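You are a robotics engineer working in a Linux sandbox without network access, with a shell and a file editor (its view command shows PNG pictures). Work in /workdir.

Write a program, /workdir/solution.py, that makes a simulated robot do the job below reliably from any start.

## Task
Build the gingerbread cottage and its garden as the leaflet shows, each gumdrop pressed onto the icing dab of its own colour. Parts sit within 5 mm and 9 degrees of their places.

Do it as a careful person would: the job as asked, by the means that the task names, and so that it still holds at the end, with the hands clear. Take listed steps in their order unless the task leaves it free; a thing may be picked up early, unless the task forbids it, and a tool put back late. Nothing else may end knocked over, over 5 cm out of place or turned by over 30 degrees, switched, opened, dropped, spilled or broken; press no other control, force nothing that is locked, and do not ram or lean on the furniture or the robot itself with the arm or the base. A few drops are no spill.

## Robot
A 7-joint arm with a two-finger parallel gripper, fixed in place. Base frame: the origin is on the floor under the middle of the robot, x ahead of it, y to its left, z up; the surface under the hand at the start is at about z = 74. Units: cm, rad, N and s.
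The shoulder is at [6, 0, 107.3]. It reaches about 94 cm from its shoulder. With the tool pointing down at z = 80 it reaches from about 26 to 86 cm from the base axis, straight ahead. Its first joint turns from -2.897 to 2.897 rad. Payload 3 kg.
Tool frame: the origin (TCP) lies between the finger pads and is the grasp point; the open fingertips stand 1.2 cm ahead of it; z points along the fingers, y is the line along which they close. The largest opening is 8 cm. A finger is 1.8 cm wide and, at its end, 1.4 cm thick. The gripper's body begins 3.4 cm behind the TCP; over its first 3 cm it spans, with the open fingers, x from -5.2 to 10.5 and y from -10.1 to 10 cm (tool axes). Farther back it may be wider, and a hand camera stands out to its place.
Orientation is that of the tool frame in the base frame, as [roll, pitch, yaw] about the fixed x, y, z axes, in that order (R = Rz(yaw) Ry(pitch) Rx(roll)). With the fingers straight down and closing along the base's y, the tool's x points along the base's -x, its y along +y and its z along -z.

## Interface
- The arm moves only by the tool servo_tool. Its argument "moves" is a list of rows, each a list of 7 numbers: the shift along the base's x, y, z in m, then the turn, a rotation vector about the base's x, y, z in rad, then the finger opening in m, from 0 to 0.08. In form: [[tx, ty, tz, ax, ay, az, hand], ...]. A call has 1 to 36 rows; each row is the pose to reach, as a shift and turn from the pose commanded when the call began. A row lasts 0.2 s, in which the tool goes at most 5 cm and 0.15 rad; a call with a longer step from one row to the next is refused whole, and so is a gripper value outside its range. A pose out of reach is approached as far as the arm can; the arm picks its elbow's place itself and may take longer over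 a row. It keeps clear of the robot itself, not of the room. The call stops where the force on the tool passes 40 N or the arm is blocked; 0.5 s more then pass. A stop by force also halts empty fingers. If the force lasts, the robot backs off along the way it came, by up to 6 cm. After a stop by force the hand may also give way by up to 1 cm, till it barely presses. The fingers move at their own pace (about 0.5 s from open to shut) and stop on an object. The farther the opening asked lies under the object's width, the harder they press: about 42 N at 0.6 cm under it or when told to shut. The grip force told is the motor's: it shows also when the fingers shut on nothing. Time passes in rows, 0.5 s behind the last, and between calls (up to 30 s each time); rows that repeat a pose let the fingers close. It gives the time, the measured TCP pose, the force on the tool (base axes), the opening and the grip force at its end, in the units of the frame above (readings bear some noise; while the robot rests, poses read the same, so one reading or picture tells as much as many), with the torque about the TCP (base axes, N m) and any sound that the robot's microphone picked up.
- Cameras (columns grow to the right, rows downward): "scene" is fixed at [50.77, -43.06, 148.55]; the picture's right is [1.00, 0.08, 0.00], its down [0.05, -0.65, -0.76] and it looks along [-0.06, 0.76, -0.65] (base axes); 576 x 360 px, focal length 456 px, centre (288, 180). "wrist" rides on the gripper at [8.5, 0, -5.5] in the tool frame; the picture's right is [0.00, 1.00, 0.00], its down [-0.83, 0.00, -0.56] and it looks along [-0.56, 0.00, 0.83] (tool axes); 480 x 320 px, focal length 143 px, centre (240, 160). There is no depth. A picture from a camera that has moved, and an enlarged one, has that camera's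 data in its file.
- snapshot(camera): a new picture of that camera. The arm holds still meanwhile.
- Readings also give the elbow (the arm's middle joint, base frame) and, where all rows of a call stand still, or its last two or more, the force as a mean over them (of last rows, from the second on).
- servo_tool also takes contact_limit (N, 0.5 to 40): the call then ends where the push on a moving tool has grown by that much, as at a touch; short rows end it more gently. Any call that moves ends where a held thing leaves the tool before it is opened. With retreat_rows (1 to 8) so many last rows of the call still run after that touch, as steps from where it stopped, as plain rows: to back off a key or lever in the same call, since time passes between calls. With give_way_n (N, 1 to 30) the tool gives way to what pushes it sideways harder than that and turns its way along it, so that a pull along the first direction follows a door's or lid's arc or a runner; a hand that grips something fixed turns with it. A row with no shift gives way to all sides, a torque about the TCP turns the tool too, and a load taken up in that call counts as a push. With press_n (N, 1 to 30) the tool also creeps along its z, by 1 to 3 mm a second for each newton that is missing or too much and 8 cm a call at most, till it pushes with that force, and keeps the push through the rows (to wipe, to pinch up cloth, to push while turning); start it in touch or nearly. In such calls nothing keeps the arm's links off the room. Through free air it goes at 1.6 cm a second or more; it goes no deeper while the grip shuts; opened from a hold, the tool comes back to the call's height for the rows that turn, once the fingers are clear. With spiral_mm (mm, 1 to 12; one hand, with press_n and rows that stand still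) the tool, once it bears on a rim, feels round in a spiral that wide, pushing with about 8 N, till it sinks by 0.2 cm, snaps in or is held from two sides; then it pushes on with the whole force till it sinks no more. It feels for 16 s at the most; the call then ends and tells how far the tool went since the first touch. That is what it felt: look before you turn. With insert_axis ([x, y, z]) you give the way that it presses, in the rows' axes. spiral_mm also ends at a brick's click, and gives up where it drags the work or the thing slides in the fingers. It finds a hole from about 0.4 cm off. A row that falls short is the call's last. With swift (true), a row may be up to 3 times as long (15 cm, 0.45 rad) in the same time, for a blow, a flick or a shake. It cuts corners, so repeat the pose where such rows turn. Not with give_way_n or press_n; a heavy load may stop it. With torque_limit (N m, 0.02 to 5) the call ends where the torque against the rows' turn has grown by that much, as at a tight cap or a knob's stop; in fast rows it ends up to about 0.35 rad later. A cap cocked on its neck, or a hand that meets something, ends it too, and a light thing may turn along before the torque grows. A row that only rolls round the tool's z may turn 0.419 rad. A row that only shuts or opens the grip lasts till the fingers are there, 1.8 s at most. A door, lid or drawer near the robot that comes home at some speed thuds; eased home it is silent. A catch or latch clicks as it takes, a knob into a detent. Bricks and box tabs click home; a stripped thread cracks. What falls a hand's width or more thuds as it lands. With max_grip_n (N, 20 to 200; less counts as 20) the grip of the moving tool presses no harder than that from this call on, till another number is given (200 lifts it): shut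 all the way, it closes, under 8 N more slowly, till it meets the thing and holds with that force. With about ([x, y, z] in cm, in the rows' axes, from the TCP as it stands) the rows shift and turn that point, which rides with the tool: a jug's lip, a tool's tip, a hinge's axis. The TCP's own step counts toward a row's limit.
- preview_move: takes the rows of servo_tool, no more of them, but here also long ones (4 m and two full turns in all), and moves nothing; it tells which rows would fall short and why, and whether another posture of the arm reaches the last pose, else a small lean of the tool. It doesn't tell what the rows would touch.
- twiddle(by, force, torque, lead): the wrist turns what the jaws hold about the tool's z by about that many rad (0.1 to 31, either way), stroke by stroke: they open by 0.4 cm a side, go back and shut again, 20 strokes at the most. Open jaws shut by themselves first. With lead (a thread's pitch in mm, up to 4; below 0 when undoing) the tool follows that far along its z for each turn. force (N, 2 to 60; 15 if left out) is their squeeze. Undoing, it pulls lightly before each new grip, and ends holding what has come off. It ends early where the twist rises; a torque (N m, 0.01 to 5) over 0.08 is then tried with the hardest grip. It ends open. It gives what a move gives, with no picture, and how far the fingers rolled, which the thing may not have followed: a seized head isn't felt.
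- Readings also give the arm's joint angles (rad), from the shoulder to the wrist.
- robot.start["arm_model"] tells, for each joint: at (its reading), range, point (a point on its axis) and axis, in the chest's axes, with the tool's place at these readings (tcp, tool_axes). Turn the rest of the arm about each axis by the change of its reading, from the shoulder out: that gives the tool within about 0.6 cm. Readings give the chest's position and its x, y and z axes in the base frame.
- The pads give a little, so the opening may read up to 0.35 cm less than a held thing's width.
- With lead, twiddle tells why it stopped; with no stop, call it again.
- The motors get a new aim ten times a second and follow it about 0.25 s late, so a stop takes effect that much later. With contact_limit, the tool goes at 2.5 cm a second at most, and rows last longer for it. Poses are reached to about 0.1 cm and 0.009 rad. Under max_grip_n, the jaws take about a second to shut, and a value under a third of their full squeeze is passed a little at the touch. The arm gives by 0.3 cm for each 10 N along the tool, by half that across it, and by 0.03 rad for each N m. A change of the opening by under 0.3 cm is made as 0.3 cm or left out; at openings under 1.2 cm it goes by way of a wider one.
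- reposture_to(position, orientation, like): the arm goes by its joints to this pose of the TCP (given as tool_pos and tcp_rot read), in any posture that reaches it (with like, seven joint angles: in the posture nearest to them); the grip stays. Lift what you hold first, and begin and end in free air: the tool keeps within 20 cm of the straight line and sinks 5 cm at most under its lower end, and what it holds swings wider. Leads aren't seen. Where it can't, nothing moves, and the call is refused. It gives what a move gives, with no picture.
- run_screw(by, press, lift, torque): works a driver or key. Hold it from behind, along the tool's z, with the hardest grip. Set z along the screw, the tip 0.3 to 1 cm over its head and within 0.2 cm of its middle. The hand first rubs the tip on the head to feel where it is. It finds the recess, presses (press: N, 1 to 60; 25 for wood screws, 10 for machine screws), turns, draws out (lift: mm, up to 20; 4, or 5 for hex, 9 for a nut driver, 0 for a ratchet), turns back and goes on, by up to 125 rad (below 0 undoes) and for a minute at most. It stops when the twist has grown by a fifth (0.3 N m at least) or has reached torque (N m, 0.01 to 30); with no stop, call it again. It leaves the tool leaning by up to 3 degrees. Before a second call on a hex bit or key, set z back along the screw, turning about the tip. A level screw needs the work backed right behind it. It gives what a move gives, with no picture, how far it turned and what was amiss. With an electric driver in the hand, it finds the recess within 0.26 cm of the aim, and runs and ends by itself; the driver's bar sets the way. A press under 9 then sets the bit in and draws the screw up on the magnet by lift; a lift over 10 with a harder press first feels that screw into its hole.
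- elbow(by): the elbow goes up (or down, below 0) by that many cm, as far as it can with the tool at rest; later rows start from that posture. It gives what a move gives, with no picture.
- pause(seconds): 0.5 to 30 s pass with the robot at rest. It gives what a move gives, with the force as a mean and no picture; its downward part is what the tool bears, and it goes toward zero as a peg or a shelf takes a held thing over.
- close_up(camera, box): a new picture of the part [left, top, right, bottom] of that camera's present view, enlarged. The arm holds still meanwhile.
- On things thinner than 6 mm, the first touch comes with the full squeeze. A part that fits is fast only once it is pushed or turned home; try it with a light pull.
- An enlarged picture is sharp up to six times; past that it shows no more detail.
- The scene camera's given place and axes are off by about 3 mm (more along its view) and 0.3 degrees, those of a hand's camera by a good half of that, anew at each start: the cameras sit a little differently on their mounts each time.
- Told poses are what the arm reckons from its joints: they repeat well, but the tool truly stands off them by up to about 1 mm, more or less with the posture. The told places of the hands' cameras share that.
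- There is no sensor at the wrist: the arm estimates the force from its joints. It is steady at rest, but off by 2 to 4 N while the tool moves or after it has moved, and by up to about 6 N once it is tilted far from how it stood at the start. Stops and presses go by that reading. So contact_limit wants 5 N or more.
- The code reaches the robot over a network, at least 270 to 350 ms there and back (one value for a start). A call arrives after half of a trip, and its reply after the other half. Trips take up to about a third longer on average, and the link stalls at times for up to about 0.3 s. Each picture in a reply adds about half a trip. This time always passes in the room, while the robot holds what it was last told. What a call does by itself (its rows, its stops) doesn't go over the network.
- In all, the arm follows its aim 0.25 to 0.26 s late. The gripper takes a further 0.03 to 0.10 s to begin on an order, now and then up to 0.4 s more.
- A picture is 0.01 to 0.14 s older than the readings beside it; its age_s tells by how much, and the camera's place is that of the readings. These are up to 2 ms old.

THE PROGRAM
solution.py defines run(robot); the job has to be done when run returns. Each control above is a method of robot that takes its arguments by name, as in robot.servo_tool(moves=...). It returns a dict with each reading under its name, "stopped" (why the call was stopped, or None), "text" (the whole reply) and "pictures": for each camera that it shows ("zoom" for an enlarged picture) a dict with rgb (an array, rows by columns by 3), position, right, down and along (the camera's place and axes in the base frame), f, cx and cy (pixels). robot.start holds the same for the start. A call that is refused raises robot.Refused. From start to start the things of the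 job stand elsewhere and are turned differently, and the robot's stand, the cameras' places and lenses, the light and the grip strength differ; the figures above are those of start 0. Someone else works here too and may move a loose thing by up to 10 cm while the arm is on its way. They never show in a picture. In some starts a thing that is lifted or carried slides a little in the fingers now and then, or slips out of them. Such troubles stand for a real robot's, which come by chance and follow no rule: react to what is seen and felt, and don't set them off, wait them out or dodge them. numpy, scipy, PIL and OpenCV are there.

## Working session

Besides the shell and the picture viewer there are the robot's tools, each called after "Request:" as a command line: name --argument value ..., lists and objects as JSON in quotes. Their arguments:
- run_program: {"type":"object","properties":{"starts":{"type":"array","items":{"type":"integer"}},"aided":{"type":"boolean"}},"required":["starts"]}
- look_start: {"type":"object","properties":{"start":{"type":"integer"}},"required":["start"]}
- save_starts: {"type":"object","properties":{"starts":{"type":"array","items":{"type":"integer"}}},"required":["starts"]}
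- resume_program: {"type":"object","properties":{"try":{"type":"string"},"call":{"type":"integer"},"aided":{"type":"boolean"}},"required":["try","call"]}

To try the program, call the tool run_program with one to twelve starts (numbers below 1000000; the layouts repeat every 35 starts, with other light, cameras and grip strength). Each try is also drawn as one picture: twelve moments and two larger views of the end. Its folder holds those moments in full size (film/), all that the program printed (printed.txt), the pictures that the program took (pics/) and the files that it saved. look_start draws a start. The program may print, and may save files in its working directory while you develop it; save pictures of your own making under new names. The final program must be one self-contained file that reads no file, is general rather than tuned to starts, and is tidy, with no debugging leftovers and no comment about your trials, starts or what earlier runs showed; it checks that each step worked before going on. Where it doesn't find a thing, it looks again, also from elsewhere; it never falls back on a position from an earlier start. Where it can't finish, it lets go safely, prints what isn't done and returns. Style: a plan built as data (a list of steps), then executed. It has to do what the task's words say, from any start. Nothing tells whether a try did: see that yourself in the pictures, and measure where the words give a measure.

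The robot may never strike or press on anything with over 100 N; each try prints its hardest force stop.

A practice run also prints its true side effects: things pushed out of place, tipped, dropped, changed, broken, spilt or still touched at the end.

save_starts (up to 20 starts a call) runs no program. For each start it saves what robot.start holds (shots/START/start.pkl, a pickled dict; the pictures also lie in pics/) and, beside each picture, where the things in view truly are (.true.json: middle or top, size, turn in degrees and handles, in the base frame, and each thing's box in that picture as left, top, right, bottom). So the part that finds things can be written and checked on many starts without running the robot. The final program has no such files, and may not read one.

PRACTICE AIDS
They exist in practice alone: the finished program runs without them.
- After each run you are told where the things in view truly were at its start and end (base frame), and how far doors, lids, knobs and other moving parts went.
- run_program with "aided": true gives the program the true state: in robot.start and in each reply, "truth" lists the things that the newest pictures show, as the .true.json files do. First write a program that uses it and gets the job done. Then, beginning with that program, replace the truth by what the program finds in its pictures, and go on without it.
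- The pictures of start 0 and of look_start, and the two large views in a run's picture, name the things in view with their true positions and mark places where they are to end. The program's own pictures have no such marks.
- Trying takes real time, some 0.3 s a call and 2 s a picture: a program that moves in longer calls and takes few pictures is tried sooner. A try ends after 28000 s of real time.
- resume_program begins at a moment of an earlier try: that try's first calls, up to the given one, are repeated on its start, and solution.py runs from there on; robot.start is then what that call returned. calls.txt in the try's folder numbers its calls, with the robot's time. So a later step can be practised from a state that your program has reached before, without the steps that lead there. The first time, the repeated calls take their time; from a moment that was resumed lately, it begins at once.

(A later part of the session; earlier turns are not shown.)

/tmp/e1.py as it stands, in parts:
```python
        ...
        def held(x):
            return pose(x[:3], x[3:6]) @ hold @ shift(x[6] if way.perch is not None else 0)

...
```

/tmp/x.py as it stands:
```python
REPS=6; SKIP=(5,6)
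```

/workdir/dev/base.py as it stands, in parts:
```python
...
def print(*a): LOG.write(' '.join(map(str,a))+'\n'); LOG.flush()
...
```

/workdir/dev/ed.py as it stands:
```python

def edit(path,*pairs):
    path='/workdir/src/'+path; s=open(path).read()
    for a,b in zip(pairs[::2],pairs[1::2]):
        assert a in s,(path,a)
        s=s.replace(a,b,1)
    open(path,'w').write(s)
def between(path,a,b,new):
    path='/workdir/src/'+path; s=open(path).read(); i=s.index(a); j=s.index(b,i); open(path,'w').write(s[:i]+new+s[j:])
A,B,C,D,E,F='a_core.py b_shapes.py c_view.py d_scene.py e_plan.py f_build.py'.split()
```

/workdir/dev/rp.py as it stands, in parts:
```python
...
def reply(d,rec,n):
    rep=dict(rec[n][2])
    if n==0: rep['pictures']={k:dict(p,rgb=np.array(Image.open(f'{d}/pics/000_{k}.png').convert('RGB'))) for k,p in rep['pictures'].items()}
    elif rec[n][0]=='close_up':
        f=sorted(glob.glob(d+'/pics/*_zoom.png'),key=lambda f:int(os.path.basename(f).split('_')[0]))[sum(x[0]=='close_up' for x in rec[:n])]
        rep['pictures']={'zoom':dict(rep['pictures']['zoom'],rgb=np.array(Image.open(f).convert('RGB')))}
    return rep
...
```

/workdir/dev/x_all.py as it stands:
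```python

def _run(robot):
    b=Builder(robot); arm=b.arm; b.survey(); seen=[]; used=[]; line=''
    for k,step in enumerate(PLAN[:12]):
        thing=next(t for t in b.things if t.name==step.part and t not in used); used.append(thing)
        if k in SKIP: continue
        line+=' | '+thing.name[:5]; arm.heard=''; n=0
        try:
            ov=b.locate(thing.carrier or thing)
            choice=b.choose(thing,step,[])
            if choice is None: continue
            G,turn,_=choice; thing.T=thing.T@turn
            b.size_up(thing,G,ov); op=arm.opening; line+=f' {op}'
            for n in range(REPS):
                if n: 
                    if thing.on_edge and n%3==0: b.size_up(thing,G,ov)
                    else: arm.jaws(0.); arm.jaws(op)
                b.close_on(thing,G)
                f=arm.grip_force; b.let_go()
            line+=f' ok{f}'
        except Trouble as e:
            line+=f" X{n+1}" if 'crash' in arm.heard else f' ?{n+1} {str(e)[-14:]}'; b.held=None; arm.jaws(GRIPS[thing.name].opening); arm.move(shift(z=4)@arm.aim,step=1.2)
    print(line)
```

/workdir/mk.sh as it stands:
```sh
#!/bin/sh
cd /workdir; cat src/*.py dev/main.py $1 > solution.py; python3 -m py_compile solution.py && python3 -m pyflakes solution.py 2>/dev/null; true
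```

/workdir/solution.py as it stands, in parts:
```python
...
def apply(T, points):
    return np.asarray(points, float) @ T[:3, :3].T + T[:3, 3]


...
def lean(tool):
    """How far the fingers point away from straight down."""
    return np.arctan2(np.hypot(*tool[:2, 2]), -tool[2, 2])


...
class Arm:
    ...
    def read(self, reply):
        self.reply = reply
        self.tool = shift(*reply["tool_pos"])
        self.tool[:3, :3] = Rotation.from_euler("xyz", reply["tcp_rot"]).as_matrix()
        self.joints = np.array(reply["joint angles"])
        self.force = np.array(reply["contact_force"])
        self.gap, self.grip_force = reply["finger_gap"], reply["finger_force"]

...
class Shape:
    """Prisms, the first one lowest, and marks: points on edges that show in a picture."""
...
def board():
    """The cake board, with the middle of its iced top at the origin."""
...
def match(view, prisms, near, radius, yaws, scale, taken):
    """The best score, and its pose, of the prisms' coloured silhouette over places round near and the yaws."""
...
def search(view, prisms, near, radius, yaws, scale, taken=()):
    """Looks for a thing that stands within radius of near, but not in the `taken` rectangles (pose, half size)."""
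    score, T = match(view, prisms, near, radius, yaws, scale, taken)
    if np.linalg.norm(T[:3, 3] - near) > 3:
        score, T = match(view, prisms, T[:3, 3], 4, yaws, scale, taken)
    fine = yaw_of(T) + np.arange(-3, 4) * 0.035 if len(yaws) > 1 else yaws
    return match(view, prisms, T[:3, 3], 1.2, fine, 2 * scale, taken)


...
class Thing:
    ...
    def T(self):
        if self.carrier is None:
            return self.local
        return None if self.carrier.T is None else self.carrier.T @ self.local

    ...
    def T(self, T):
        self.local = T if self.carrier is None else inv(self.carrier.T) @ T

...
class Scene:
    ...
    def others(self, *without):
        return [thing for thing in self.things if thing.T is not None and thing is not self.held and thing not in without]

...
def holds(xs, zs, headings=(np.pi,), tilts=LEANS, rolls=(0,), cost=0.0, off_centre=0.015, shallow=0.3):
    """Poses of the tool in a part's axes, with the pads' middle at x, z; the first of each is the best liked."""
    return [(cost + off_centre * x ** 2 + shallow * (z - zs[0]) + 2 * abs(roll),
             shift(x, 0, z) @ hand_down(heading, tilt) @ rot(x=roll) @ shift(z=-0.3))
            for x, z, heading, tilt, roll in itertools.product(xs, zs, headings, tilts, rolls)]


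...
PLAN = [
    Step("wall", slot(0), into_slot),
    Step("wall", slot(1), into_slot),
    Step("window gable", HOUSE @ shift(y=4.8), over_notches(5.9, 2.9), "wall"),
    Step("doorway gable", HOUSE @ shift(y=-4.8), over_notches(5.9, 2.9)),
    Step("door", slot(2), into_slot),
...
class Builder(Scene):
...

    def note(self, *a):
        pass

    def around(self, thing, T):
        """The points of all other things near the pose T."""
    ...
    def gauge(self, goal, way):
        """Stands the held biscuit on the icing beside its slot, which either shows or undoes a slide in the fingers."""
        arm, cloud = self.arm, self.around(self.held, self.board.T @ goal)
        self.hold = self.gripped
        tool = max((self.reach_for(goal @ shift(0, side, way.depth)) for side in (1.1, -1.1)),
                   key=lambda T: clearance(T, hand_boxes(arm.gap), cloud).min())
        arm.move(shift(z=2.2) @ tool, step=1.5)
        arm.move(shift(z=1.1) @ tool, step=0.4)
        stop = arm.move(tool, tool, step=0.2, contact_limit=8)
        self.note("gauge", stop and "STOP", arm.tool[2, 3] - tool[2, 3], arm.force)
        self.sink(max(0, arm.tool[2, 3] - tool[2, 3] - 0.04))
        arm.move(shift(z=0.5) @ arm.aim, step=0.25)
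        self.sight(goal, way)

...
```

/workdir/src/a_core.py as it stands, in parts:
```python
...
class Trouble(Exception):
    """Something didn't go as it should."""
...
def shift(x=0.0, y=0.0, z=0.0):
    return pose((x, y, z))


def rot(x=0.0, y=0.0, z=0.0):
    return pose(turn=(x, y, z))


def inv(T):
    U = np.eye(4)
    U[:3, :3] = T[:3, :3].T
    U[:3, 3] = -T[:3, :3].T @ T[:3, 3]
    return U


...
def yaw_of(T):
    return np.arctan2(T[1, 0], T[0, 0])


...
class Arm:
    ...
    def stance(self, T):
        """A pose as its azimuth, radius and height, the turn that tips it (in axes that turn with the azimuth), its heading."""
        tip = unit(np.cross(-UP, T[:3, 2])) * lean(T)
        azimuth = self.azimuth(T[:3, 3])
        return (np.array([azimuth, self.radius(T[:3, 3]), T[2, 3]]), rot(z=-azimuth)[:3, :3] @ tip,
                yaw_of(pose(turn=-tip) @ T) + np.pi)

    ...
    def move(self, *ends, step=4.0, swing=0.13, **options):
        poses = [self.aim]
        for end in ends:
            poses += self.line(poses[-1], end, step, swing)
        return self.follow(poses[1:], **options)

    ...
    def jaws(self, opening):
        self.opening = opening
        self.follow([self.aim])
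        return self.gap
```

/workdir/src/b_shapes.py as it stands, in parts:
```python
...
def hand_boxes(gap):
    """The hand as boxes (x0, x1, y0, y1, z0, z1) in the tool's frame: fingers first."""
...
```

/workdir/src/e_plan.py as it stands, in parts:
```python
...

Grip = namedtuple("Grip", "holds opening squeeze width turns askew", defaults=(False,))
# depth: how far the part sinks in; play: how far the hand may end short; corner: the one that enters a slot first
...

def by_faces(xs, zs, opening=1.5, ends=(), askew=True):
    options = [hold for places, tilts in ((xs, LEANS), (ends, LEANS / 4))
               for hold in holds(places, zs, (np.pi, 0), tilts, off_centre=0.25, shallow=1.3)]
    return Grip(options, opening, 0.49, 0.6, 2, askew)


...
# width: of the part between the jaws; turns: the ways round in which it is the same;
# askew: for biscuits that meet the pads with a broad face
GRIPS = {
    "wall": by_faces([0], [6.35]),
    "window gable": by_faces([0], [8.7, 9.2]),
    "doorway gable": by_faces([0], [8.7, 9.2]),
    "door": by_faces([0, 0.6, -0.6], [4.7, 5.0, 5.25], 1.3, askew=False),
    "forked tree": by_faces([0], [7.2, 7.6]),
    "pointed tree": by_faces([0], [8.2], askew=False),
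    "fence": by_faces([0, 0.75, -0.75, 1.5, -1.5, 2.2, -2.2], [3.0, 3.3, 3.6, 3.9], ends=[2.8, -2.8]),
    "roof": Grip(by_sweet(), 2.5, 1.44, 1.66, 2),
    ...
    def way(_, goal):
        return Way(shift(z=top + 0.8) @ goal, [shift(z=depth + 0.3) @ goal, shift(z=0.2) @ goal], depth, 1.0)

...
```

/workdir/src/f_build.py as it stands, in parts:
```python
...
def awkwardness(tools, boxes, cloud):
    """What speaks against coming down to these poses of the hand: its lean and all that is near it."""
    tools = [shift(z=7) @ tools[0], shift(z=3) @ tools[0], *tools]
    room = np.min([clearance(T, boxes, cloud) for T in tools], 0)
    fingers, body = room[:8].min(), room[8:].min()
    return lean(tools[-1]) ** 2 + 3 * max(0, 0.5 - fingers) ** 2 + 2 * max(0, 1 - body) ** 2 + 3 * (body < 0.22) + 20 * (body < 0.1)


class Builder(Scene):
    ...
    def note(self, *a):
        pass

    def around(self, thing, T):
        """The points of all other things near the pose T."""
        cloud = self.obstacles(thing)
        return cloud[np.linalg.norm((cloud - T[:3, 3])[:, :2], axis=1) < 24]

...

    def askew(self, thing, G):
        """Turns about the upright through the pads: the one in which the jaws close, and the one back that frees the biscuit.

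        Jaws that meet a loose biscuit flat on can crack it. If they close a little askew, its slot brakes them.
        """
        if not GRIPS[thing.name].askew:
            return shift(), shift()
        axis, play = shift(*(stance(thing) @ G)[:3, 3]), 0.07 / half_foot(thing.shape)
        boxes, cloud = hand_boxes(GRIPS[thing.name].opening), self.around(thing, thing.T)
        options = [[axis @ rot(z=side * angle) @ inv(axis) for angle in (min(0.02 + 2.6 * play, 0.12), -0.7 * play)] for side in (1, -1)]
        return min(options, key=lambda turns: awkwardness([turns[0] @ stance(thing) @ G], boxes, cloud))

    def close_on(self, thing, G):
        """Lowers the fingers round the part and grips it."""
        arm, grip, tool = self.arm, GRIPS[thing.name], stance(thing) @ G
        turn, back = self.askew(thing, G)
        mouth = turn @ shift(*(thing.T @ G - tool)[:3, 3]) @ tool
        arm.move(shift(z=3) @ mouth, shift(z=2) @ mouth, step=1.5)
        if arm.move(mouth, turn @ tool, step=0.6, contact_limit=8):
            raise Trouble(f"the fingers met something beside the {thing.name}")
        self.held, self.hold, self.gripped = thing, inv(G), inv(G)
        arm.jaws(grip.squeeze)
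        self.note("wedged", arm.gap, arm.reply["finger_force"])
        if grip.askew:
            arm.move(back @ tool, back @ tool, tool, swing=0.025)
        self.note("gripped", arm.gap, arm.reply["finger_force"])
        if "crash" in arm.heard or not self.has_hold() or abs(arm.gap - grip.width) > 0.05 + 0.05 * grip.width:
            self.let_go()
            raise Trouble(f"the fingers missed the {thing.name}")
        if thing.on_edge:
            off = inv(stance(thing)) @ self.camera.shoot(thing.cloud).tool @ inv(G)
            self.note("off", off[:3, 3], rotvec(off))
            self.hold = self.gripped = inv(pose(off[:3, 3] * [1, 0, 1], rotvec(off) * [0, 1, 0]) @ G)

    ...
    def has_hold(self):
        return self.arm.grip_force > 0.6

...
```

```bash
cd /workdir; cp -r src /tmp/src_198; python3 - <<'E'
import sys; sys.path.insert(0,'dev')
from ed import *
between(F,'    def askew(self','        if "crash" in arm.heard or not self.has_hold()','''    def askew(self, thing, G):
        """Two poses of the tool a little off the hold G: the one in which the jaws close, and the one that frees the part.

        Jaws that meet a loose biscuit flat on can crack it. If they close a little off, it brakes them as it gives way.
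        """
        tool, (aside, turn) = stance(thing) @ G, GRIPS[thing.name].askew
        axes = shift(*tool[:3, 3]) @ rot(z=yaw_of(thing.T))
        boxes, cloud = hand_boxes(GRIPS[thing.name].opening), self.around(thing, thing.T)
        options = [[axes @ shift(y=share * aside) @ rot(z=share * turn) @ inv(axes) @ tool for share in (side, -0.16 * side)]
                   for side in (1, -1)]
        return min(options, key=lambda tools: awkwardness(tools[:1], boxes, cloud))

    def close_on(self, thing, G):
        """Lowers the fingers round the part and grips it."""
        arm, grip, tool = self.arm, GRIPS[thing.name], stance(thing) @ G
        closing, freeing = self.askew(thing, G)
        mouth = shift(*(thing.T @ G - tool)[:3, 3]) @ tool
        arm.move(shift(z=3) @ mouth, shift(z=2) @ mouth, step=1.5)
        if arm.move(mouth, closing, step=0.6, contact_limit=8):
            raise Trouble(f"the fingers met something beside the {thing.name}")
        self.held, self.hold, self.gripped = thing, inv(G), inv(G)
        arm.jaws(grip.squeeze)
        self.note("wedged", arm.gap, arm.reply["finger_force"])
        if any(grip.askew):
            arm.move(freeing, freeing, tool, step=0.1, swing=0.025)
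        self.note("gripped", arm.gap, arm.reply["finger_force"])
''')
edit(E,'askew", defaults=(False,))','askew", defaults=((0, 0),))',
'ends=(), askew=True):','ends=(), aside=0.0, turn=0.0):',
'0.49, 0.6, 2, askew)','0.49, 0.6, 2, (aside, turn))',
'1.3, askew=False)','1.3)','[8.2], askew=False)','[8.2])',
'by_faces([0], [6.35])','by_faces([0], [6.35], turn=0.05)',
'"window gable": by_faces([0], [8.7, 9.2])','"window gable": by_faces([0], [8.7, 9.2], turn=0.05)',
'"doorway gable": by_faces([0], [8.7, 9.2])','"doorway gable": by_faces([0], [8.7, 9.2], turn=0.05)',
'by_faces([0], [7.2, 7.6])','by_faces([0], [7.2, 7.6], aside=0.38)',
'ends=[2.8, -2.8])','ends=[2.8, -2.8], aside=0.21)',
'# askew: for biscuits that meet the pads with a broad face','# askew: how far to the side (cm) and how far turned (rad) the jaws close on a broad face')
E
sed -i 's/if thing.on_edge and n%3==0: b.size_up/if thing.on_edge and n%2==0: b.size_up/' dev/x_all.py
printf 'REPS=6; SKIP=(0,1,2,3,4,5,6,7,9)\n' > /tmp/x.py; ./mk.sh "dev/x_all.py /tmp/x.py"
```

```text
(no output)
```

Request:
run_program --starts '[192,201,215,216,222]' --aided true

```text
start 192: the program ran to its end; ended at 312 s after 203 calls; force stops 0; side effects: none; picture: runs/199_start192/film.png
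truly, at the start (base frame, cm): iced cake board middle [48.1, 44.4, 75.1], turned -43.0 degrees; gingerbread side wall middle [33.3, 65.2, 78.2], turned 21.0 degrees; doorway gable middle [30.6, 72.2, 79.7], turned 21.0 degrees; gingerbread roof panel middle [22.6, 52.9, 75.0], turned 57.0 degrees; gingerbread fence middle [66.3, 35.5, 76.9], turned 45.0 degrees; gingerbread side wall middle [34.7, 61.6, 78.2], turned 21.0 degrees; window gable middle [32.0, 68.7, 79.7], turned 21.0 degrees; gingerbread roof panel middle [9.2, 71.0, 75.0], turned -91.0 degrees; gingerbread fence middle [68.9, 33.0, 76.9], turned 45.0 degrees; forked tree half middle [76.5, 25.3, 78.8], turned 45.0 degrees; pointed tree half middle [74.0, 27.9, 79.1], turned 45.0 degrees; red gingerbread door middle [71.4, 30.4, 77.3], turned 45.0 degrees; wafer roll middle [75.9, 9.5, 74.7], turned -79.0 degrees; red gumdrop middle [43.4, 24.7, 75.0], turned -80.0 degrees; yellow gumdrop middle [68.8, 47.1, 75.0], turned -6.0 degrees; green gumdrop middle [56.7, 9.2, 75.0], turned -125.0 degrees
truly, at the end (base frame, cm): iced cake board middle [48.1, 44.4, 75.1], turned -43.0 degrees; gingerbread side wall middle [33.3, 65.2, 78.2], turned 21.0 degrees; doorway gable middle [30.6, 72.2, 79.7], turned 21.0 degrees; gingerbread roof panel middle [22.6, 52.9, 75.0], turned 57.0 degrees; gingerbread fence middle [66.4, 35.7, 76.9], turned 44.0 degrees; gingerbread side wall middle [34.7, 61.6, 78.2], turned 21.0 degrees; window gable middle [32.0, 68.7, 79.7], turned 21.0 degrees; gingerbread roof panel middle [9.2, 71.0, 75.0], turned -91.0 degrees; gingerbread fence middle [68.7, 33.0, 76.9], turned 44.0 degrees; forked tree half middle [76.3, 25.4, 78.8], turned 44.0 degrees; pointed tree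 half middle [73.8, 27.9, 79.1], turned 44.0 degrees; red gingerbread door middle [71.2, 30.5, 77.3], turned 44.0 degrees; wafer roll middle [75.9, 9.5, 74.7], turned -79.0 degrees; yellow gumdrop middle [68.8, 47.1, 75.0], turned -6.0 degrees; green gumdrop middle [56.7, 9.2, 75.0], turned -125.0 degrees; purple gumdrop middle [73.6, 38.4, 75.0], turned -65.0 degrees
 | forke 1.5 ok8.9 | fence 1.5 ok8.7 | fence 1.5 ok8.2

start 201: the program ran to its end; ended at 324 s after 207 calls; force stops 0; side effects: none; picture: runs/199_start201/film.png
truly, at the start (base frame, cm): iced cake board middle [46.8, 31.6, 75.1], turned 46.0 degrees; gingerbread side wall middle [33.9, 53.1, 78.2], turned 54.0 degrees; doorway gable middle [27.7, 57.5, 79.7], turned 54.0 degrees; gingerbread roof panel middle [20.4, 40.4, 75.0], turned 82.0 degrees; gingerbread fence middle [64.0, 24.8, 76.9], turned 46.0 degrees; gingerbread side wall middle [37.0, 50.9, 78.2], turned 54.0 degrees; window gable middle [30.8, 55.3, 79.7], turned 54.0 degrees; gingerbread roof panel middle [19.3, 66.7, 75.0], turned 9.0 degrees; gingerbread fence middle [66.6, 22.3, 76.9], turned 46.0 degrees; forked tree half middle [74.4, 14.8, 78.8], turned 46.0 degrees; pointed tree half middle [71.8, 17.3, 79.1], turned 46.0 degrees; red gingerbread door middle [69.2, 19.8, 77.3], turned 46.0 degrees; wafer roll middle [52.7, 2.3, 74.7], turned 110.0 degrees; red gumdrop middle [63.8, 12.9, 75.5], turned 71.0 degrees; yellow gumdrop middle [59.7, 15.9, 75.5], turned 91.0 degrees; green gumdrop middle [78.9, 9.2, 75.0], turned 172.0 degrees
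truly, at the end (base frame, cm): iced cake board middle [46.8, 31.6, 75.1], turned 46.0 degrees; gingerbread side wall middle [33.9, 53.1, 78.2], turned 54.0 degrees; doorway gable middle [27.7, 57.5, 79.7], turned 54.0 degrees; gingerbread roof panel middle [20.4, 40.4, 75.0], turned 82.0 degrees; gingerbread fence middle [64.0, 24.6, 76.9], turned 48.0 degrees; gingerbread side wall middle [37.0, 50.9, 78.2], turned 54.0 degrees; window gable middle [30.8, 55.3, 79.7], turned 54.0 degrees; gingerbread roof panel middle [19.3, 66.7, 75.0], turned 9.0 degrees; gingerbread fence middle [66.6, 22.1, 76.9], turned 48.0 degrees; forked tree half middle [74.6, 15.0, 78.8], turned 48.0 degrees; pointed tree half middle [72.0, 17.5, 79.1], turned 48.0 degrees; red gingerbread door middle [69.3, 19.9, 77.3], turned 48.0 degrees; wafer roll middle [52.7, 2.3, 74.7], turned 110.0 degrees; red gumdrop middle [63.8, 12.9, 75.5], turned 71.0 degrees; yellow gumdrop middle [59.7, 15.9, 75.5], turned 91.0 degrees; green gumdrop middle [78.9, 9.2, 75.0], turned 172.0 degrees
 | forke 1.5 ok8.3 | fence 1.5 ok8.4 | fence 1.5 ok8.1

start 215: the program ran to its end; ended at 264 s after 164 calls; force stops 0; side effects: gb tree0 broken; picture: runs/199_start215/film.png
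truly, at the start (base frame, cm): iced cake board middle [42.9, 51.3, 75.1], turned 127.0 degrees; gingerbread side wall middle [28.7, 73.4, 78.2], turned 35.0 degrees; doorway gable middle [24.3, 79.6, 79.7], turned 35.0 degrees; gingerbread roof panel middle [15.8, 60.7, 75.0], turned 58.0 degrees; gingerbread fence middle [61.3, 39.9, 76.9], turned 47.0 degrees; gingerbread side wall middle [30.9, 70.3, 78.2], turned 35.0 degrees; window gable middle [26.5, 76.5, 79.7], turned 35.0 degrees; gingerbread roof panel middle [0.6, 77.4, 75.0], turned 163.0 degrees; gingerbread fence middle [63.9, 37.5, 76.9], turned 47.0 degrees; forked tree half middle [71.8, 30.1, 78.8], turned 47.0 degrees; pointed tree half middle [69.1, 32.6, 79.1], turned 47.0 degrees; red gingerbread door middle [66.5, 35.0, 77.3], turned 47.0 degrees; wafer roll middle [61.2, 15.5, 74.7], turned 97.0 degrees; red gumdrop middle [66.9, 46.1, 75.0], turned -39.0 degrees; yellow gumdrop middle [38.4, 28.3, 75.0], turned 93.0 degrees; green gumdrop middle [48.8, 22.8, 75.0], turned -175.0 degrees
truly, at the end (base frame, cm): iced cake board middle [42.9, 51.3, 75.1], turned 127.0 degrees; gingerbread side wall middle [28.7, 73.4, 78.2], turned 35.0 degrees; doorway gable middle [24.3, 79.6, 79.7], turned 35.0 degrees; gingerbread roof panel middle [15.8, 60.7, 75.0], turned 58.0 degrees; gingerbread fence middle [61.5, 39.6, 76.9], turned 48.0 degrees; gingerbread side wall middle [30.9, 70.3, 78.2], turned 35.0 degrees; window gable middle [26.5, 76.5, 79.7], turned 35.0 degrees; gingerbread roof panel middle [0.6, 77.4, 75.0], turned 163.0 degrees; gingerbread fence middle [64.1, 37.3, 76.9], turned 48.0 degrees; forked tree half middle [-208.5, -2223.9, -5996.0], turned 47.0 degrees; pointed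 tree half middle [69.4, 32.4, 79.1], turned 48.0 degrees; red gingerbread door middle [66.8, 34.8, 77.3], turned 48.0 degrees; wafer roll middle [61.2, 15.5, 74.7], turned 97.0 degrees; red gumdrop middle [66.9, 46.1, 75.0], turned -39.0 degrees; purple gumdrop middle [79.6, 18.2, 75.0], turned -106.0 degrees; narrow slotted block middle [66.8, 34.8, 75.0], turned -42.0 degrees
 | forke 1.5 X2 | fence 1.5 ok7.1 | fence 1.5 ok7.8

start 216: the program ran to its end; ended at 310 s after 206 calls; force stops 0; side effects: none; picture: runs/199_start216/film.png
truly, at the start (base frame, cm): iced cake board middle [70.0, 0.0, 75.1], turned -90.0 degrees; gingerbread side wall middle [74.9, 25.5, 78.2], turned -2.0 degrees; doorway gable middle [75.1, 33.1, 79.7], turned -2.0 degrees; gingerbread roof panel middle [57.9, 25.5, 75.0], turned -130.0 degrees; gingerbread fence middle [77.9, -20.6, 76.9], turned -3.0 degrees; gingerbread side wall middle [74.8, 21.7, 78.2], turned -2.0 degrees; window gable middle [75.0, 29.3, 79.7], turned -2.0 degrees; gingerbread roof panel middle [61.5, 51.2, 75.0], turned 39.0 degrees; gingerbread fence middle [77.7, -24.2, 76.9], turned -3.0 degrees; forked tree half middle [77.2, -35.0, 78.8], turned -3.0 degrees; pointed tree half middle [77.4, -31.4, 79.1], turned -3.0 degrees; red gingerbread door middle [77.5, -27.8, 77.3], turned -3.0 degrees; wafer roll middle [58.7, -18.9, 74.7], turned 99.0 degrees; red gumdrop middle [62.9, -30.2, 75.5], turned -71.0 degrees; yellow gumdrop middle [61.4, -39.4, 75.5], turned -123.0 degrees; green gumdrop middle [69.7, -24.9, 75.5], turned -116.0 degrees
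truly, at the end (base frame, cm): iced cake board middle [70.0, 0.0, 75.1], turned -90.0 degrees; gingerbread side wall middle [74.9, 25.5, 78.2], turned -2.0 degrees; doorway gable middle [75.1, 33.1, 79.7], turned -2.0 degrees; gingerbread roof panel middle [57.9, 25.5, 75.0], turned -130.0 degrees; gingerbread fence middle [77.8, -20.4, 76.9], turned -3.0 degrees; gingerbread side wall middle [74.8, 21.7, 78.2], turned -2.0 degrees; window gable middle [75.0, 29.3, 79.7], turned -2.0 degrees; gingerbread roof panel middle [61.5, 51.2, 75.0], turned 39.0 degrees; gingerbread fence middle [77.7, -23.9, 76.9], turned -3.0 degrees; forked tree half middle [77.1, -34.8, 78.8], turned -3.0 degrees; pointed tree half middle [77.2, -31.1, 79.1], turned -3.0 degrees; red gingerbread door middle [77.4, -27.5, 77.3], turned -3.0 degrees; wafer roll middle [58.7, -18.9, 74.7], turned 99.0 degrees; red gumdrop middle [62.9, -30.2, 75.5], turned -71.0 degrees; yellow gumdrop middle [61.4, -39.4, 75.5], turned -123.0 degrees; green gumdrop middle [69.7, -24.9, 75.5], turned -116.0 degrees
 | forke 1.5 ok5.4 | fence 1.5 ok5.5 | fence 1.5 ok5.1

start 222: the program ran to its end; ended at 340 s after 209 calls; force stops 0; side effects: none; picture: runs/199_start222/film.png
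truly, at the start (base frame, cm): iced cake board middle [39.6, 46.5, 75.1], turned 145.0 degrees; gingerbread side wall middle [21.5, 71.5, 78.2], turned 28.0 degrees; doorway gable middle [18.0, 78.3, 79.7], turned 28.0 degrees; gingerbread roof panel middle [10.4, 56.2, 75.0], turned 41.0 degrees; gingerbread fence middle [60.6, 34.1, 76.9], turned 44.0 degrees; gingerbread side wall middle [23.3, 68.2, 78.2], turned 28.0 degrees; window gable middle [19.8, 74.9, 79.7], turned 28.0 degrees; gingerbread roof panel middle [-2.4, 71.9, 75.0], turned -119.0 degrees; gingerbread fence middle [63.1, 31.5, 76.9], turned 44.0 degrees; forked tree half middle [70.6, 23.7, 78.8], turned 44.0 degrees; pointed tree half middle [68.1, 26.3, 79.1], turned 44.0 degrees; red gingerbread door middle [65.6, 28.9, 77.3], turned 44.0 degrees; wafer roll middle [57.3, 20.7, 75.2], turned 160.0 degrees; red gumdrop middle [44.8, 17.8, 75.0], turned 19.0 degrees; yellow gumdrop middle [66.8, 44.2, 75.0], turned 106.0 degrees; green gumdrop middle [64.1, 3.7, 75.0], turned 91.0 degrees
truly, at the end (base frame, cm): iced cake board middle [39.6, 46.5, 75.1], turned 145.0 degrees; gingerbread side wall middle [21.5, 71.5, 78.2], turned 28.0 degrees; doorway gable middle [18.0, 78.3, 79.7], turned 28.0 degrees; gingerbread roof panel middle [10.4, 56.2, 75.0], turned 41.0 degrees; gingerbread fence middle [60.7, 34.0, 76.9], turned 43.0 degrees; gingerbread side wall middle [23.3, 68.2, 78.2], turned 28.0 degrees; window gable middle [19.8, 74.9, 79.7], turned 28.0 degrees; gingerbread roof panel middle [-2.4, 71.9, 75.0], turned -119.0 degrees; gingerbread fence middle [63.1, 31.4, 76.9], turned 43.0 degrees; forked tree half middle [70.3, 23.8, 78.8], turned 43.0 degrees; pointed tree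 half middle [68.1, 26.2, 79.1], turned 43.0 degrees; red gingerbread door middle [65.6, 28.8, 77.3], turned 43.0 degrees; wafer roll middle [57.3, 20.7, 75.2], turned 160.0 degrees; red gumdrop middle [44.8, 17.8, 75.0], turned 19.0 degrees; yellow gumdrop middle [66.8, 44.2, 75.0], turned 106.0 degrees; green gumdrop middle [64.1, 3.7, 75.0], turned 91.0 degrees
 | forke 1.5 ok4.9 | fence 1.5 ok5.7 | fence 1.5 ok5.6
```

```bash
cd /workdir; grep -B8 -A3 -m1 crash runs/199_start215/log.txt | cut -c1-140; for d in runs/199_*; do awk '/choose/{n=$3} /wedged/{printf "%s%s/%s ", (n!=p?" | "n" ":""), $3,$4; p=n}' $d/log.txt; echo; done; grep -B7 "met something beside the wafer\|wafer doesn't sit" runs/198_*/log.txt | cut -c10-175 | head -60; cat src/*.py | awk 'length>130' | wc -l; cat src/*.py | awk '{print length}' | sort -n | tail -3; sed -n 1,94p src/b_shapes.py
```

```text
17 survey purple gumdrop 0.664 [79.529 18.107 74.0]
19 spot small rack 0.655 [0.0 0.0 0.0]
19 refit small rack 0.955 [-0.003 0.097 0.003] [0.0 0.0 0.017]
19 choose forked tree 0.296 [0.089 -0.0 7.487] -0.296 0.955
23 refit forked tree 0.91 [-0.016 0.151 -0.001] [0.006 -0.0 -0.008]
26 wedged 0.59 7.1
27 gripped 0.59 6.5
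28 off [-0.01 0.048 0.017] [0.0 -0.002 0.006]
35 SOUND heard: crash
35 wedged 0.81 28.5
36 gripped 0.81 28.5
42 spot small rack 0.636 [0.25 -0.25 -0.003]
 | forked 0.59/8.2 0.59/8.5 0.59/8.4 0.59/8.3 0.59/8.5 0.59/8.5  | fence 0.59/8.7 0.59/8.4 0.59/8.5 0.59/8.0 0.59/8.6 0.59/9.0 0.59/8.5 0.59/7.9 0.59/8.0 0.59/7.6 0.59/8.4 0.59/7.7 
 | forked 0.6/8.5 0.6/8.2 0.6/8.2 0.6/8.2 0.6/7.9 0.6/8.2  | fence 0.6/8.2 0.6/8.0 0.6/8.5 0.6/9.0 0.6/7.6 0.6/7.7 0.6/8.3 0.6/8.3 0.6/8.4 0.6/7.8 0.6/8.0 0.6/8.0 
 | forked 0.59/7.1 0.81/28.5  | fence 0.59/7.2 0.59/7.0 0.59/7.8 0.59/7.2 0.59/7.0 0.59/7.0 0.59/7.2 0.59/7.1 0.59/7.1 0.59/7.1 0.59/7.1 0.59/7.4 
 | forked 0.59/5.4 0.59/5.0 0.59/5.3 0.59/5.2 0.59/4.8 0.59/5.3  | fence 0.59/5.2 0.59/4.8 0.59/5.1 0.59/5.5 0.59/5.0 0.59/4.7 0.59/4.7 0.59/5.2 0.59/4.8 0.59/5.1 0.59/5.3 0.59/5.0 
 | forked 0.6/5.6 0.6/5.8 0.6/5.5 0.6/5.4 0.6/5.8 0.6/5.5  | fence 0.6/5.2 0.6/5.0 0.6/5.5 0.6/5.6 0.6/6.0 0.6/5.7 0.6/5.3 0.6/5.5 0.6/5.7 0.6/5.7 0.6/5.6 0.6/5.5 
start212/log.txt-219 refit board 1.0 [-0.025 -0.032 -0.002] [-0.0 0.0 -0.001]
start212/log.txt-219 slid True 0.5 0.824 [-0.106 0.005 -0.169] [0.001 -0.071 0.002 -0.001]
start212/log.txt-219 entry [-0.028 0.015 -0.079] 0.117
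start212/log.txt-220 stage None 0.029 -0.6 [-0.102 -0.052 0.009]
start212/log.txt-224 refit board 0.988 [0.159 0.044 -0.011] [-0.001 -0.0 0.002]
start212/log.txt-224 examine 0.958 [0.366 -0.089 0.114] [-0.0 -0.016 -0.002]
start212/log.txt-224 inspect 0.384 0.016
start212/log.txt:224 trouble the wafer doesn't sit in its place

start215/log.txt-201 === STEP wafer clock 422.9
start215/log.txt-203 spot wafer 0.774 [-0.286 0.0 0.0]
start215/log.txt-203 refit wafer 0.812 [0.163 0.098 0.024] [-0.0 0.0 -0.01]
start215/log.txt-203 choose wafer 0.071 [0.0 -0.0 1.65] -0.0 1.0
start215/log.txt-207 refit wafer 0.938 [0.063 -0.013 0.125] [0.0 -0.001 -0.003]
start215/log.txt-207 refit wafer 0.875 [-0.044 -0.0 -0.082] [0.0 0.009 -0.0]
start215/log.txt-209 STOP stopped in row 5: the force on the tool passed its limit at 40 N (the readings are from after the st [-3.5, -1.6, 2.3]
start215/log.txt:209 trouble the fingers met something beside the wafer

start219/log.txt-221 refit board 1.0 [0.015 -0.0 -0.011] [0.0 0.0 -0.003]
start219/log.txt-221 slid True 0.375 0.875 [0.027 -0.004 0.005] [0.0 0.006 -0.002 0.0]
start219/log.txt-221 entry [-0.022 0.029 0.016] 0.08
start219/log.txt-222 stage None -0.06 -0.2 [0.127 -0.087 0.06]
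start219/log.txt-226 refit board 0.96 [-0.012 0.003 0.023] [-0.0 -0.0 0.003]
start219/log.txt-226 examine 0.948 [1.499 -0.008 0.089] [0.0 -0.034 0.001]
start219/log.txt-226 inspect 1.478 0.034
start219/log.txt:226 trouble the wafer doesn't sit in its place

start222/log.txt-202 === STEP wafer clock 439.4
start222/log.txt-204 spot wafer 0.58 [0.143 -0.286 0.0]
start222/log.txt-204 refit wafer 0.958 [-0.027 0.006 0.14] [-0.0 -0.005 -0.004]
start222/log.txt-204 choose wafer 0.062 [0.0 -0.0 1.42] -0.0 1.0
start222/log.txt-208 refit wafer 0.958 [-0.125 -0.025 0.413] [-0.0 -0.004 -0.002]
start222/log.txt-208 refit wafer 0.968 [0.024 0.004 0.053] [-0.0 -0.004 -0.0]
start222/log.txt-210 STOP stopped in row 5: the force on the tool changed by as much as was asked; the commanded pose now lies [-0.1, -0.2, 1.1]
start222/log.txt:210 trouble the fingers met something beside the wafer
start222/log.txt-213 spot wafer 0.581 [-0.143 0.0 -0.606]
start222/log.txt-213 refit wafer 0.969 [0.003 -0.054 0.259] [-0.0 -0.003 -0.005]
start222/log.txt-213 choose wafer 1.002 [0.0 -0.0 1.42] -0.0 1.0
start222/log.txt-217 refit wafer 0.979 [-0.085 -0.012 0.27] [-0.0 -0.002 -0.001]
start222/log.txt-217 refit wafer 0.974 [0.024 0.003 0.045] [-0.0 -0.004 0.0]
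start222/log.txt-219 STOP stopped in row 5: the force on the tool changed by as much as was asked; the commanded pose now lies [0.3, -2.1, 0.1]
start222/log.txt:219 trouble the fingers met something beside the wafer
4
133
133
135


# ------------------------------------------------------------------ shapes

class Prism:
    """An outline in the x-y plane of `frame`, drawn out along its z from low to high."""

    def __init__(self, colour, outline, low, high, frame=np.eye(4)):
        outline = np.array(outline, float)
        ahead = np.roll(outline, -1, 0)
        if (outline[:, 0] * ahead[:, 1] - outline[:, 1] * ahead[:, 0]).sum() < 0:
            outline = outline[::-1]
        self.colour, self.outline, self.low, self.high, self.frame = colour, outline, low, high, frame
        self.sides = np.roll(outline, -1, 0) - outline
        self.rings = apply(frame, [[[x, y, z] for x, y in outline] for z in (low, high)])

    def placed(self, T):
        return Prism(self.colour, self.outline, self.low, self.high, T @ self.frame)

    def edges(self, pitch):
        """Points along the edges, each with the edge's direction and its two faces' normals."""
        normals = unit(np.c_[self.sides[:, 1], -self.sides[:, 0], np.zeros(len(self.sides))]) @ self.frame[:3, :3].T
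        axis, rows = self.frame[:3, 2], []
        for k, normal in enumerate(normals):
            (a, b), (c, d) = self.rings[:, k], self.rings[:, (k + 1) % len(normals)]
            for start, end, other in ((a, c, -axis), (b, d, axis), (a, b, normals[k - 1])):
                length = np.linalg.norm(end - start)
                if length > 0.22:
                    count = max(1, round(length / pitch))
                    for share in (np.arange(count) + 1) / (count + 1):
                        rows.append([start + share * (end - start), (end - start) / length, normal, other])
        return np.reshape(rows, (-1, 4, 3))

    def cloud(self, pitch=0.7):
        """Points over both ends and the edges, for clearances."""
        low, high = self.outline.min(0), self.outline.max(0)
        grid = np.mgrid[low[0] + 0.2:high[0]:1.5 * pitch, low[1] + 0.2:high[1]:1.5 * pitch].reshape(2, -1).T
        grid = grid[self.contains(grid)]
        ends = [apply(self.frame, np.c_[grid, np.full(len(grid), z)]) for z in (self.low, self.high)]
        return np.concatenate([*self.rings, self.edges(pitch)[:, 0], *ends])

    def crossings(self, a, b):
        way, to = (b - a)[:, None], self.outline[None] - a[:, None]
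        det = way[..., 0] * self.sides[:, 1] - way[..., 1] * self.sides[:, 0] + 1e-12
        t = (to[..., 0] * self.sides[:, 1] - to[..., 1] * self.sides[:, 0]) / det
        s = (to[..., 0] * way[..., 1] - to[..., 1] * way[..., 0]) / det
        return ((t >= 0) & (t < 1) & (s >= 0) & (s < 1)).sum(1)

    def contains(self, points):
        return self.crossings(points, points + [313.7, 171.3]) % 2 == 1

    def hides(self, eye, points):
        """Which of the points can't be seen from eye because of this prism."""
        back = inv(self.frame)
        eye, way = apply(back, eye), apply(back, points) - apply(back, eye)
        ends = (np.array([[self.low], [self.high]]) - eye[2]) / (way[:, 2] + 1e-12)
        near, far = np.maximum(ends.min(0), 0), np.minimum(ends.max(0), 1)
        a, b = (eye[:2] + way[:, :2] * np.clip(t, 0, 1)[:, None] for t in (near, far))
        return (near < far) & ((self.crossings(a, b) > 0) | self.contains(a))


class Shape:
    """Prisms, the first one lowest, and marks: points on edges that show in a picture."""

    def __init__(self, prisms, marks=None, pitch=0.3):
        self.prisms = prisms
        marks = marks or [(prism.colour, prism.edges(pitch)) for prism in prisms]
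        self.marks = np.concatenate([rows for _, rows in marks])
        self.colours = np.concatenate([[colour] * len(rows) for colour, rows in marks])
        self.cloud = np.concatenate([prism.cloud() for prism in prisms])
        self.low, self.high = self.cloud.min(0), self.cloud.max(0)
        self.middle = (self.low + self.high) / 2

    def placed(self, T):
        return [prism.placed(T) for prism in self.prisms]


def rectangle(x0, x1, y0, y1):
    return [(x0, y0), (x1, y0), (x1, y1), (x0, y1)]


def block(colour, x0, x1, y0, y1, z0, z1):
    return Prism(colour, rectangle(x0, x1, y0, y1), z0, z1)


def circle(radius, x=0.0, y=0.0, count=16):
    angles = np.arange(count) * 2 * np.pi / count
    return np.c_[x + radius * np.cos(angles), y + radius * np.sin(angles)]


def plate(colour, half):
    """An upright biscuit, given by the right half of its outline, with its foot's middle at the origin."""
    outline = half + [(-x, z) for x, z in half[::-1] if x]
    return Shape([Prism(colour, outline, -0.3, 0.3, rot(x=np.pi / 2))], pitch=0.2)
```

```bash
cd /workdir; python3 - <<'E'
import sys; sys.path.insert(0,'dev')
from ed import *
edit(E,'aside=0.38','aside=0.29')
E
cat > final.sh <<'E'
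#!/bin/sh
cd /workdir; python3 - <<'P'
import glob,re
s=''.join(open(f).read() for f in sorted(glob.glob('src/*.py')))
s=s.replace('    def note(self, *a):\n        pass\n\n','')
s=re.sub(r'(?m)^ *self\.note\(.*\n','',s)
head='''"""Builds the gingerbread cottage and its garden.

PLAN lists the leaflet's steps. For each, the part is found with the wrist camera, gripped lightly, lined up with its
place by sight, seated, let go and inspected; after trouble the step starts afresh. Lengths are in cm, angles in rad.
"""

'''
open('solution.py','w').write(head+s.lstrip('\n'))
P
python3 -m py_compile solution.py; python3 -m pyflakes solution.py
E
chmod +x final.sh; ./final.sh; grep -n "note\|truth\|open(\|pickle\|print(" solution.py; awk 'length>130{print FILENAME":"NR": "$0}' solution.py; grep -n "#" solution.py | grep -v -- "------" | cut -c1-150; wc -l solution.py
python3 - <<'E'
import ast,re
s=open('/workdir/solution.py').read(); t=ast.parse(s)
for n in ast.walk(t):
    if isinstance(n,(ast.FunctionDef,ast.ClassDef)) and len(re.findall(r'\b'+n.name+r'\b',s))<2 and not n.name.startswith('__'): print('unused def',n.name)
    if isinstance(n,ast.FunctionDef):
        st={x.id for x in ast.walk(n) if isinstance(x,ast.Name) and isinstance(x.ctx,ast.Store)}; ld={x.id for x in ast.walk(n) if isinstance(x,ast.Name) and isinstance(x.ctx,ast.Load)}
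        if st-ld-{'_'}: print(n.name,'unused',st-ld-{'_'})
E
```

```text
1394:        """Takes note that the part hangs lower in the fingers by depth."""
1497:            print(f"The hand couldn't withdraw: {trouble}.")
1541:        print(f"Stopped because {trouble}. Not done: {', '.join(step.part for step in to_do)}.")
solution.py:983:             for tilt in tilts for hold in holds([0], [0.8 + 0.9 * (np.cos(tilt) + abs(np.sin(tilt)))], [heading], [tilt], cost=cost)]
solution.py:1099:     return lean(tools[-1]) ** 2 + 3 * max(0, 0.5 - fingers) ** 2 + 2 * max(0, 1 - body) ** 2 + 3 * (body < 0.22) + 20 * (body < 0.1)
solution.py:1313:         place, built = cKDTree(apply(goal, self.held.shape.cloud)), [other for other in self.others() if other.carrier is self.board]
solution.py:1320:                 yield Shape(self.board.shape.prisms[:1], [(colour, rows[near & (colours == colour)]) for colour in set(colours[near])])
415:# log(red / green), log(blue / green), their spread, least and most brightness, all against the board's white
686:# how a thing is searched for: its yaws, pixels per cm, and the slack of its fit (shifts and turns, in its own axes)
705:        self.step = None  # the one that has placed it
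959:# depth: how far the part sinks in; play: how far the hand may end short; corner: the one that enters a slot first
961:# onto: the biscuits that the part locks into, if they are still free to lean
986:# squeeze: the opening that is asked for to grip (a biscuit bears no more than the lightest grip);
987:# width: of the part between the jaws; turns: the ways round in which it is the same;
988:# askew: how far to the side (cm) and how far turned (rad) the jaws close on a broad face
1070:GIVE = 0.03  # cm for each N on the tool
1542 solution.py
search unused {'score'}
unused def run
gauge unused {'stop'}
python3.13: No module named pyflakes
```

```bash
cd /workdir; python3 - <<'E'
import sys; sys.path.insert(0,'dev')
from ed import *
edit(F,'''        stop = arm.move(tool, tool, step=0.2, contact_limit=8)
        self.note("gauge", stop and "STOP", ''','''        arm.move(tool, tool, step=0.2, contact_limit=8)
        self.note("gauge", ''',
'''    return lean(tools[-1]) ** 2 + 3 * max(0, 0.5 - fingers) ** 2 + 2 * max(0, 1 - body) ** 2 + 3 * (body < 0.22) + 20 * (body < 0.1)
''','''    tight = 3 * max(0, 0.5 - fingers) ** 2 + 2 * max(0, 1 - body) ** 2
    return lean(tools[-1]) ** 2 + tight + 3 * (body < 0.22) + 20 * (body < 0.1)
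''',
'''        place, built = cKDTree(apply(goal, self.held.shape.cloud)), [other for other in self.others() if other.carrier is self.board]
''','''        place = cKDTree(apply(goal, self.held.shape.cloud))
        built = [other for other in self.others() if other.carrier is self.board]
''',
'''                yield Shape(self.board.shape.prisms[:1], [(colour, rows[near & (colours == colour)]) for colour in set(colours[near])])
''','''                marks = [(colour, rows[near & (colours == colour)]) for colour in set(colours[near])]
                yield Shape(self.board.shape.prisms[:1], marks)
''')
edit(E,'''            for tilt in tilts for hold in holds([0], [0.8''','''            for tilt in tilts
            for hold in holds([0], [0.8''')
edit(C,'''    score, T = match(view, prisms, near, radius, yaws, scale, taken)
''','''    _, T = match(view, prisms, near, radius, yaws, scale, taken)
''','''        score, T = match(view, prisms, T[:3, 3], 4,''','''        _, T = match(view, prisms, T[:3, 3], 4,''')
E
sed -i 's/; python3 -m pyflakes solution.py//' final.sh; ./final.sh; python3 -c "
import runpy; m=runpy.run_path('solution.py'); print(len(m['PLAN']), {k:v.askew for k,v in m['GRIPS'].items() if any(v.askew)})"; grep -c "self.note" solution.py; cp solution.py /tmp/final_200.py; cp -r src /tmp/src_200
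```

```text
16 {'wall': (0.0, 0.05), 'window gable': (0.0, 0.05), 'doorway gable': (0.0, 0.05), 'forked tree': (0.29, 0.0), 'fence': (0.21, 0.0)}
0
```

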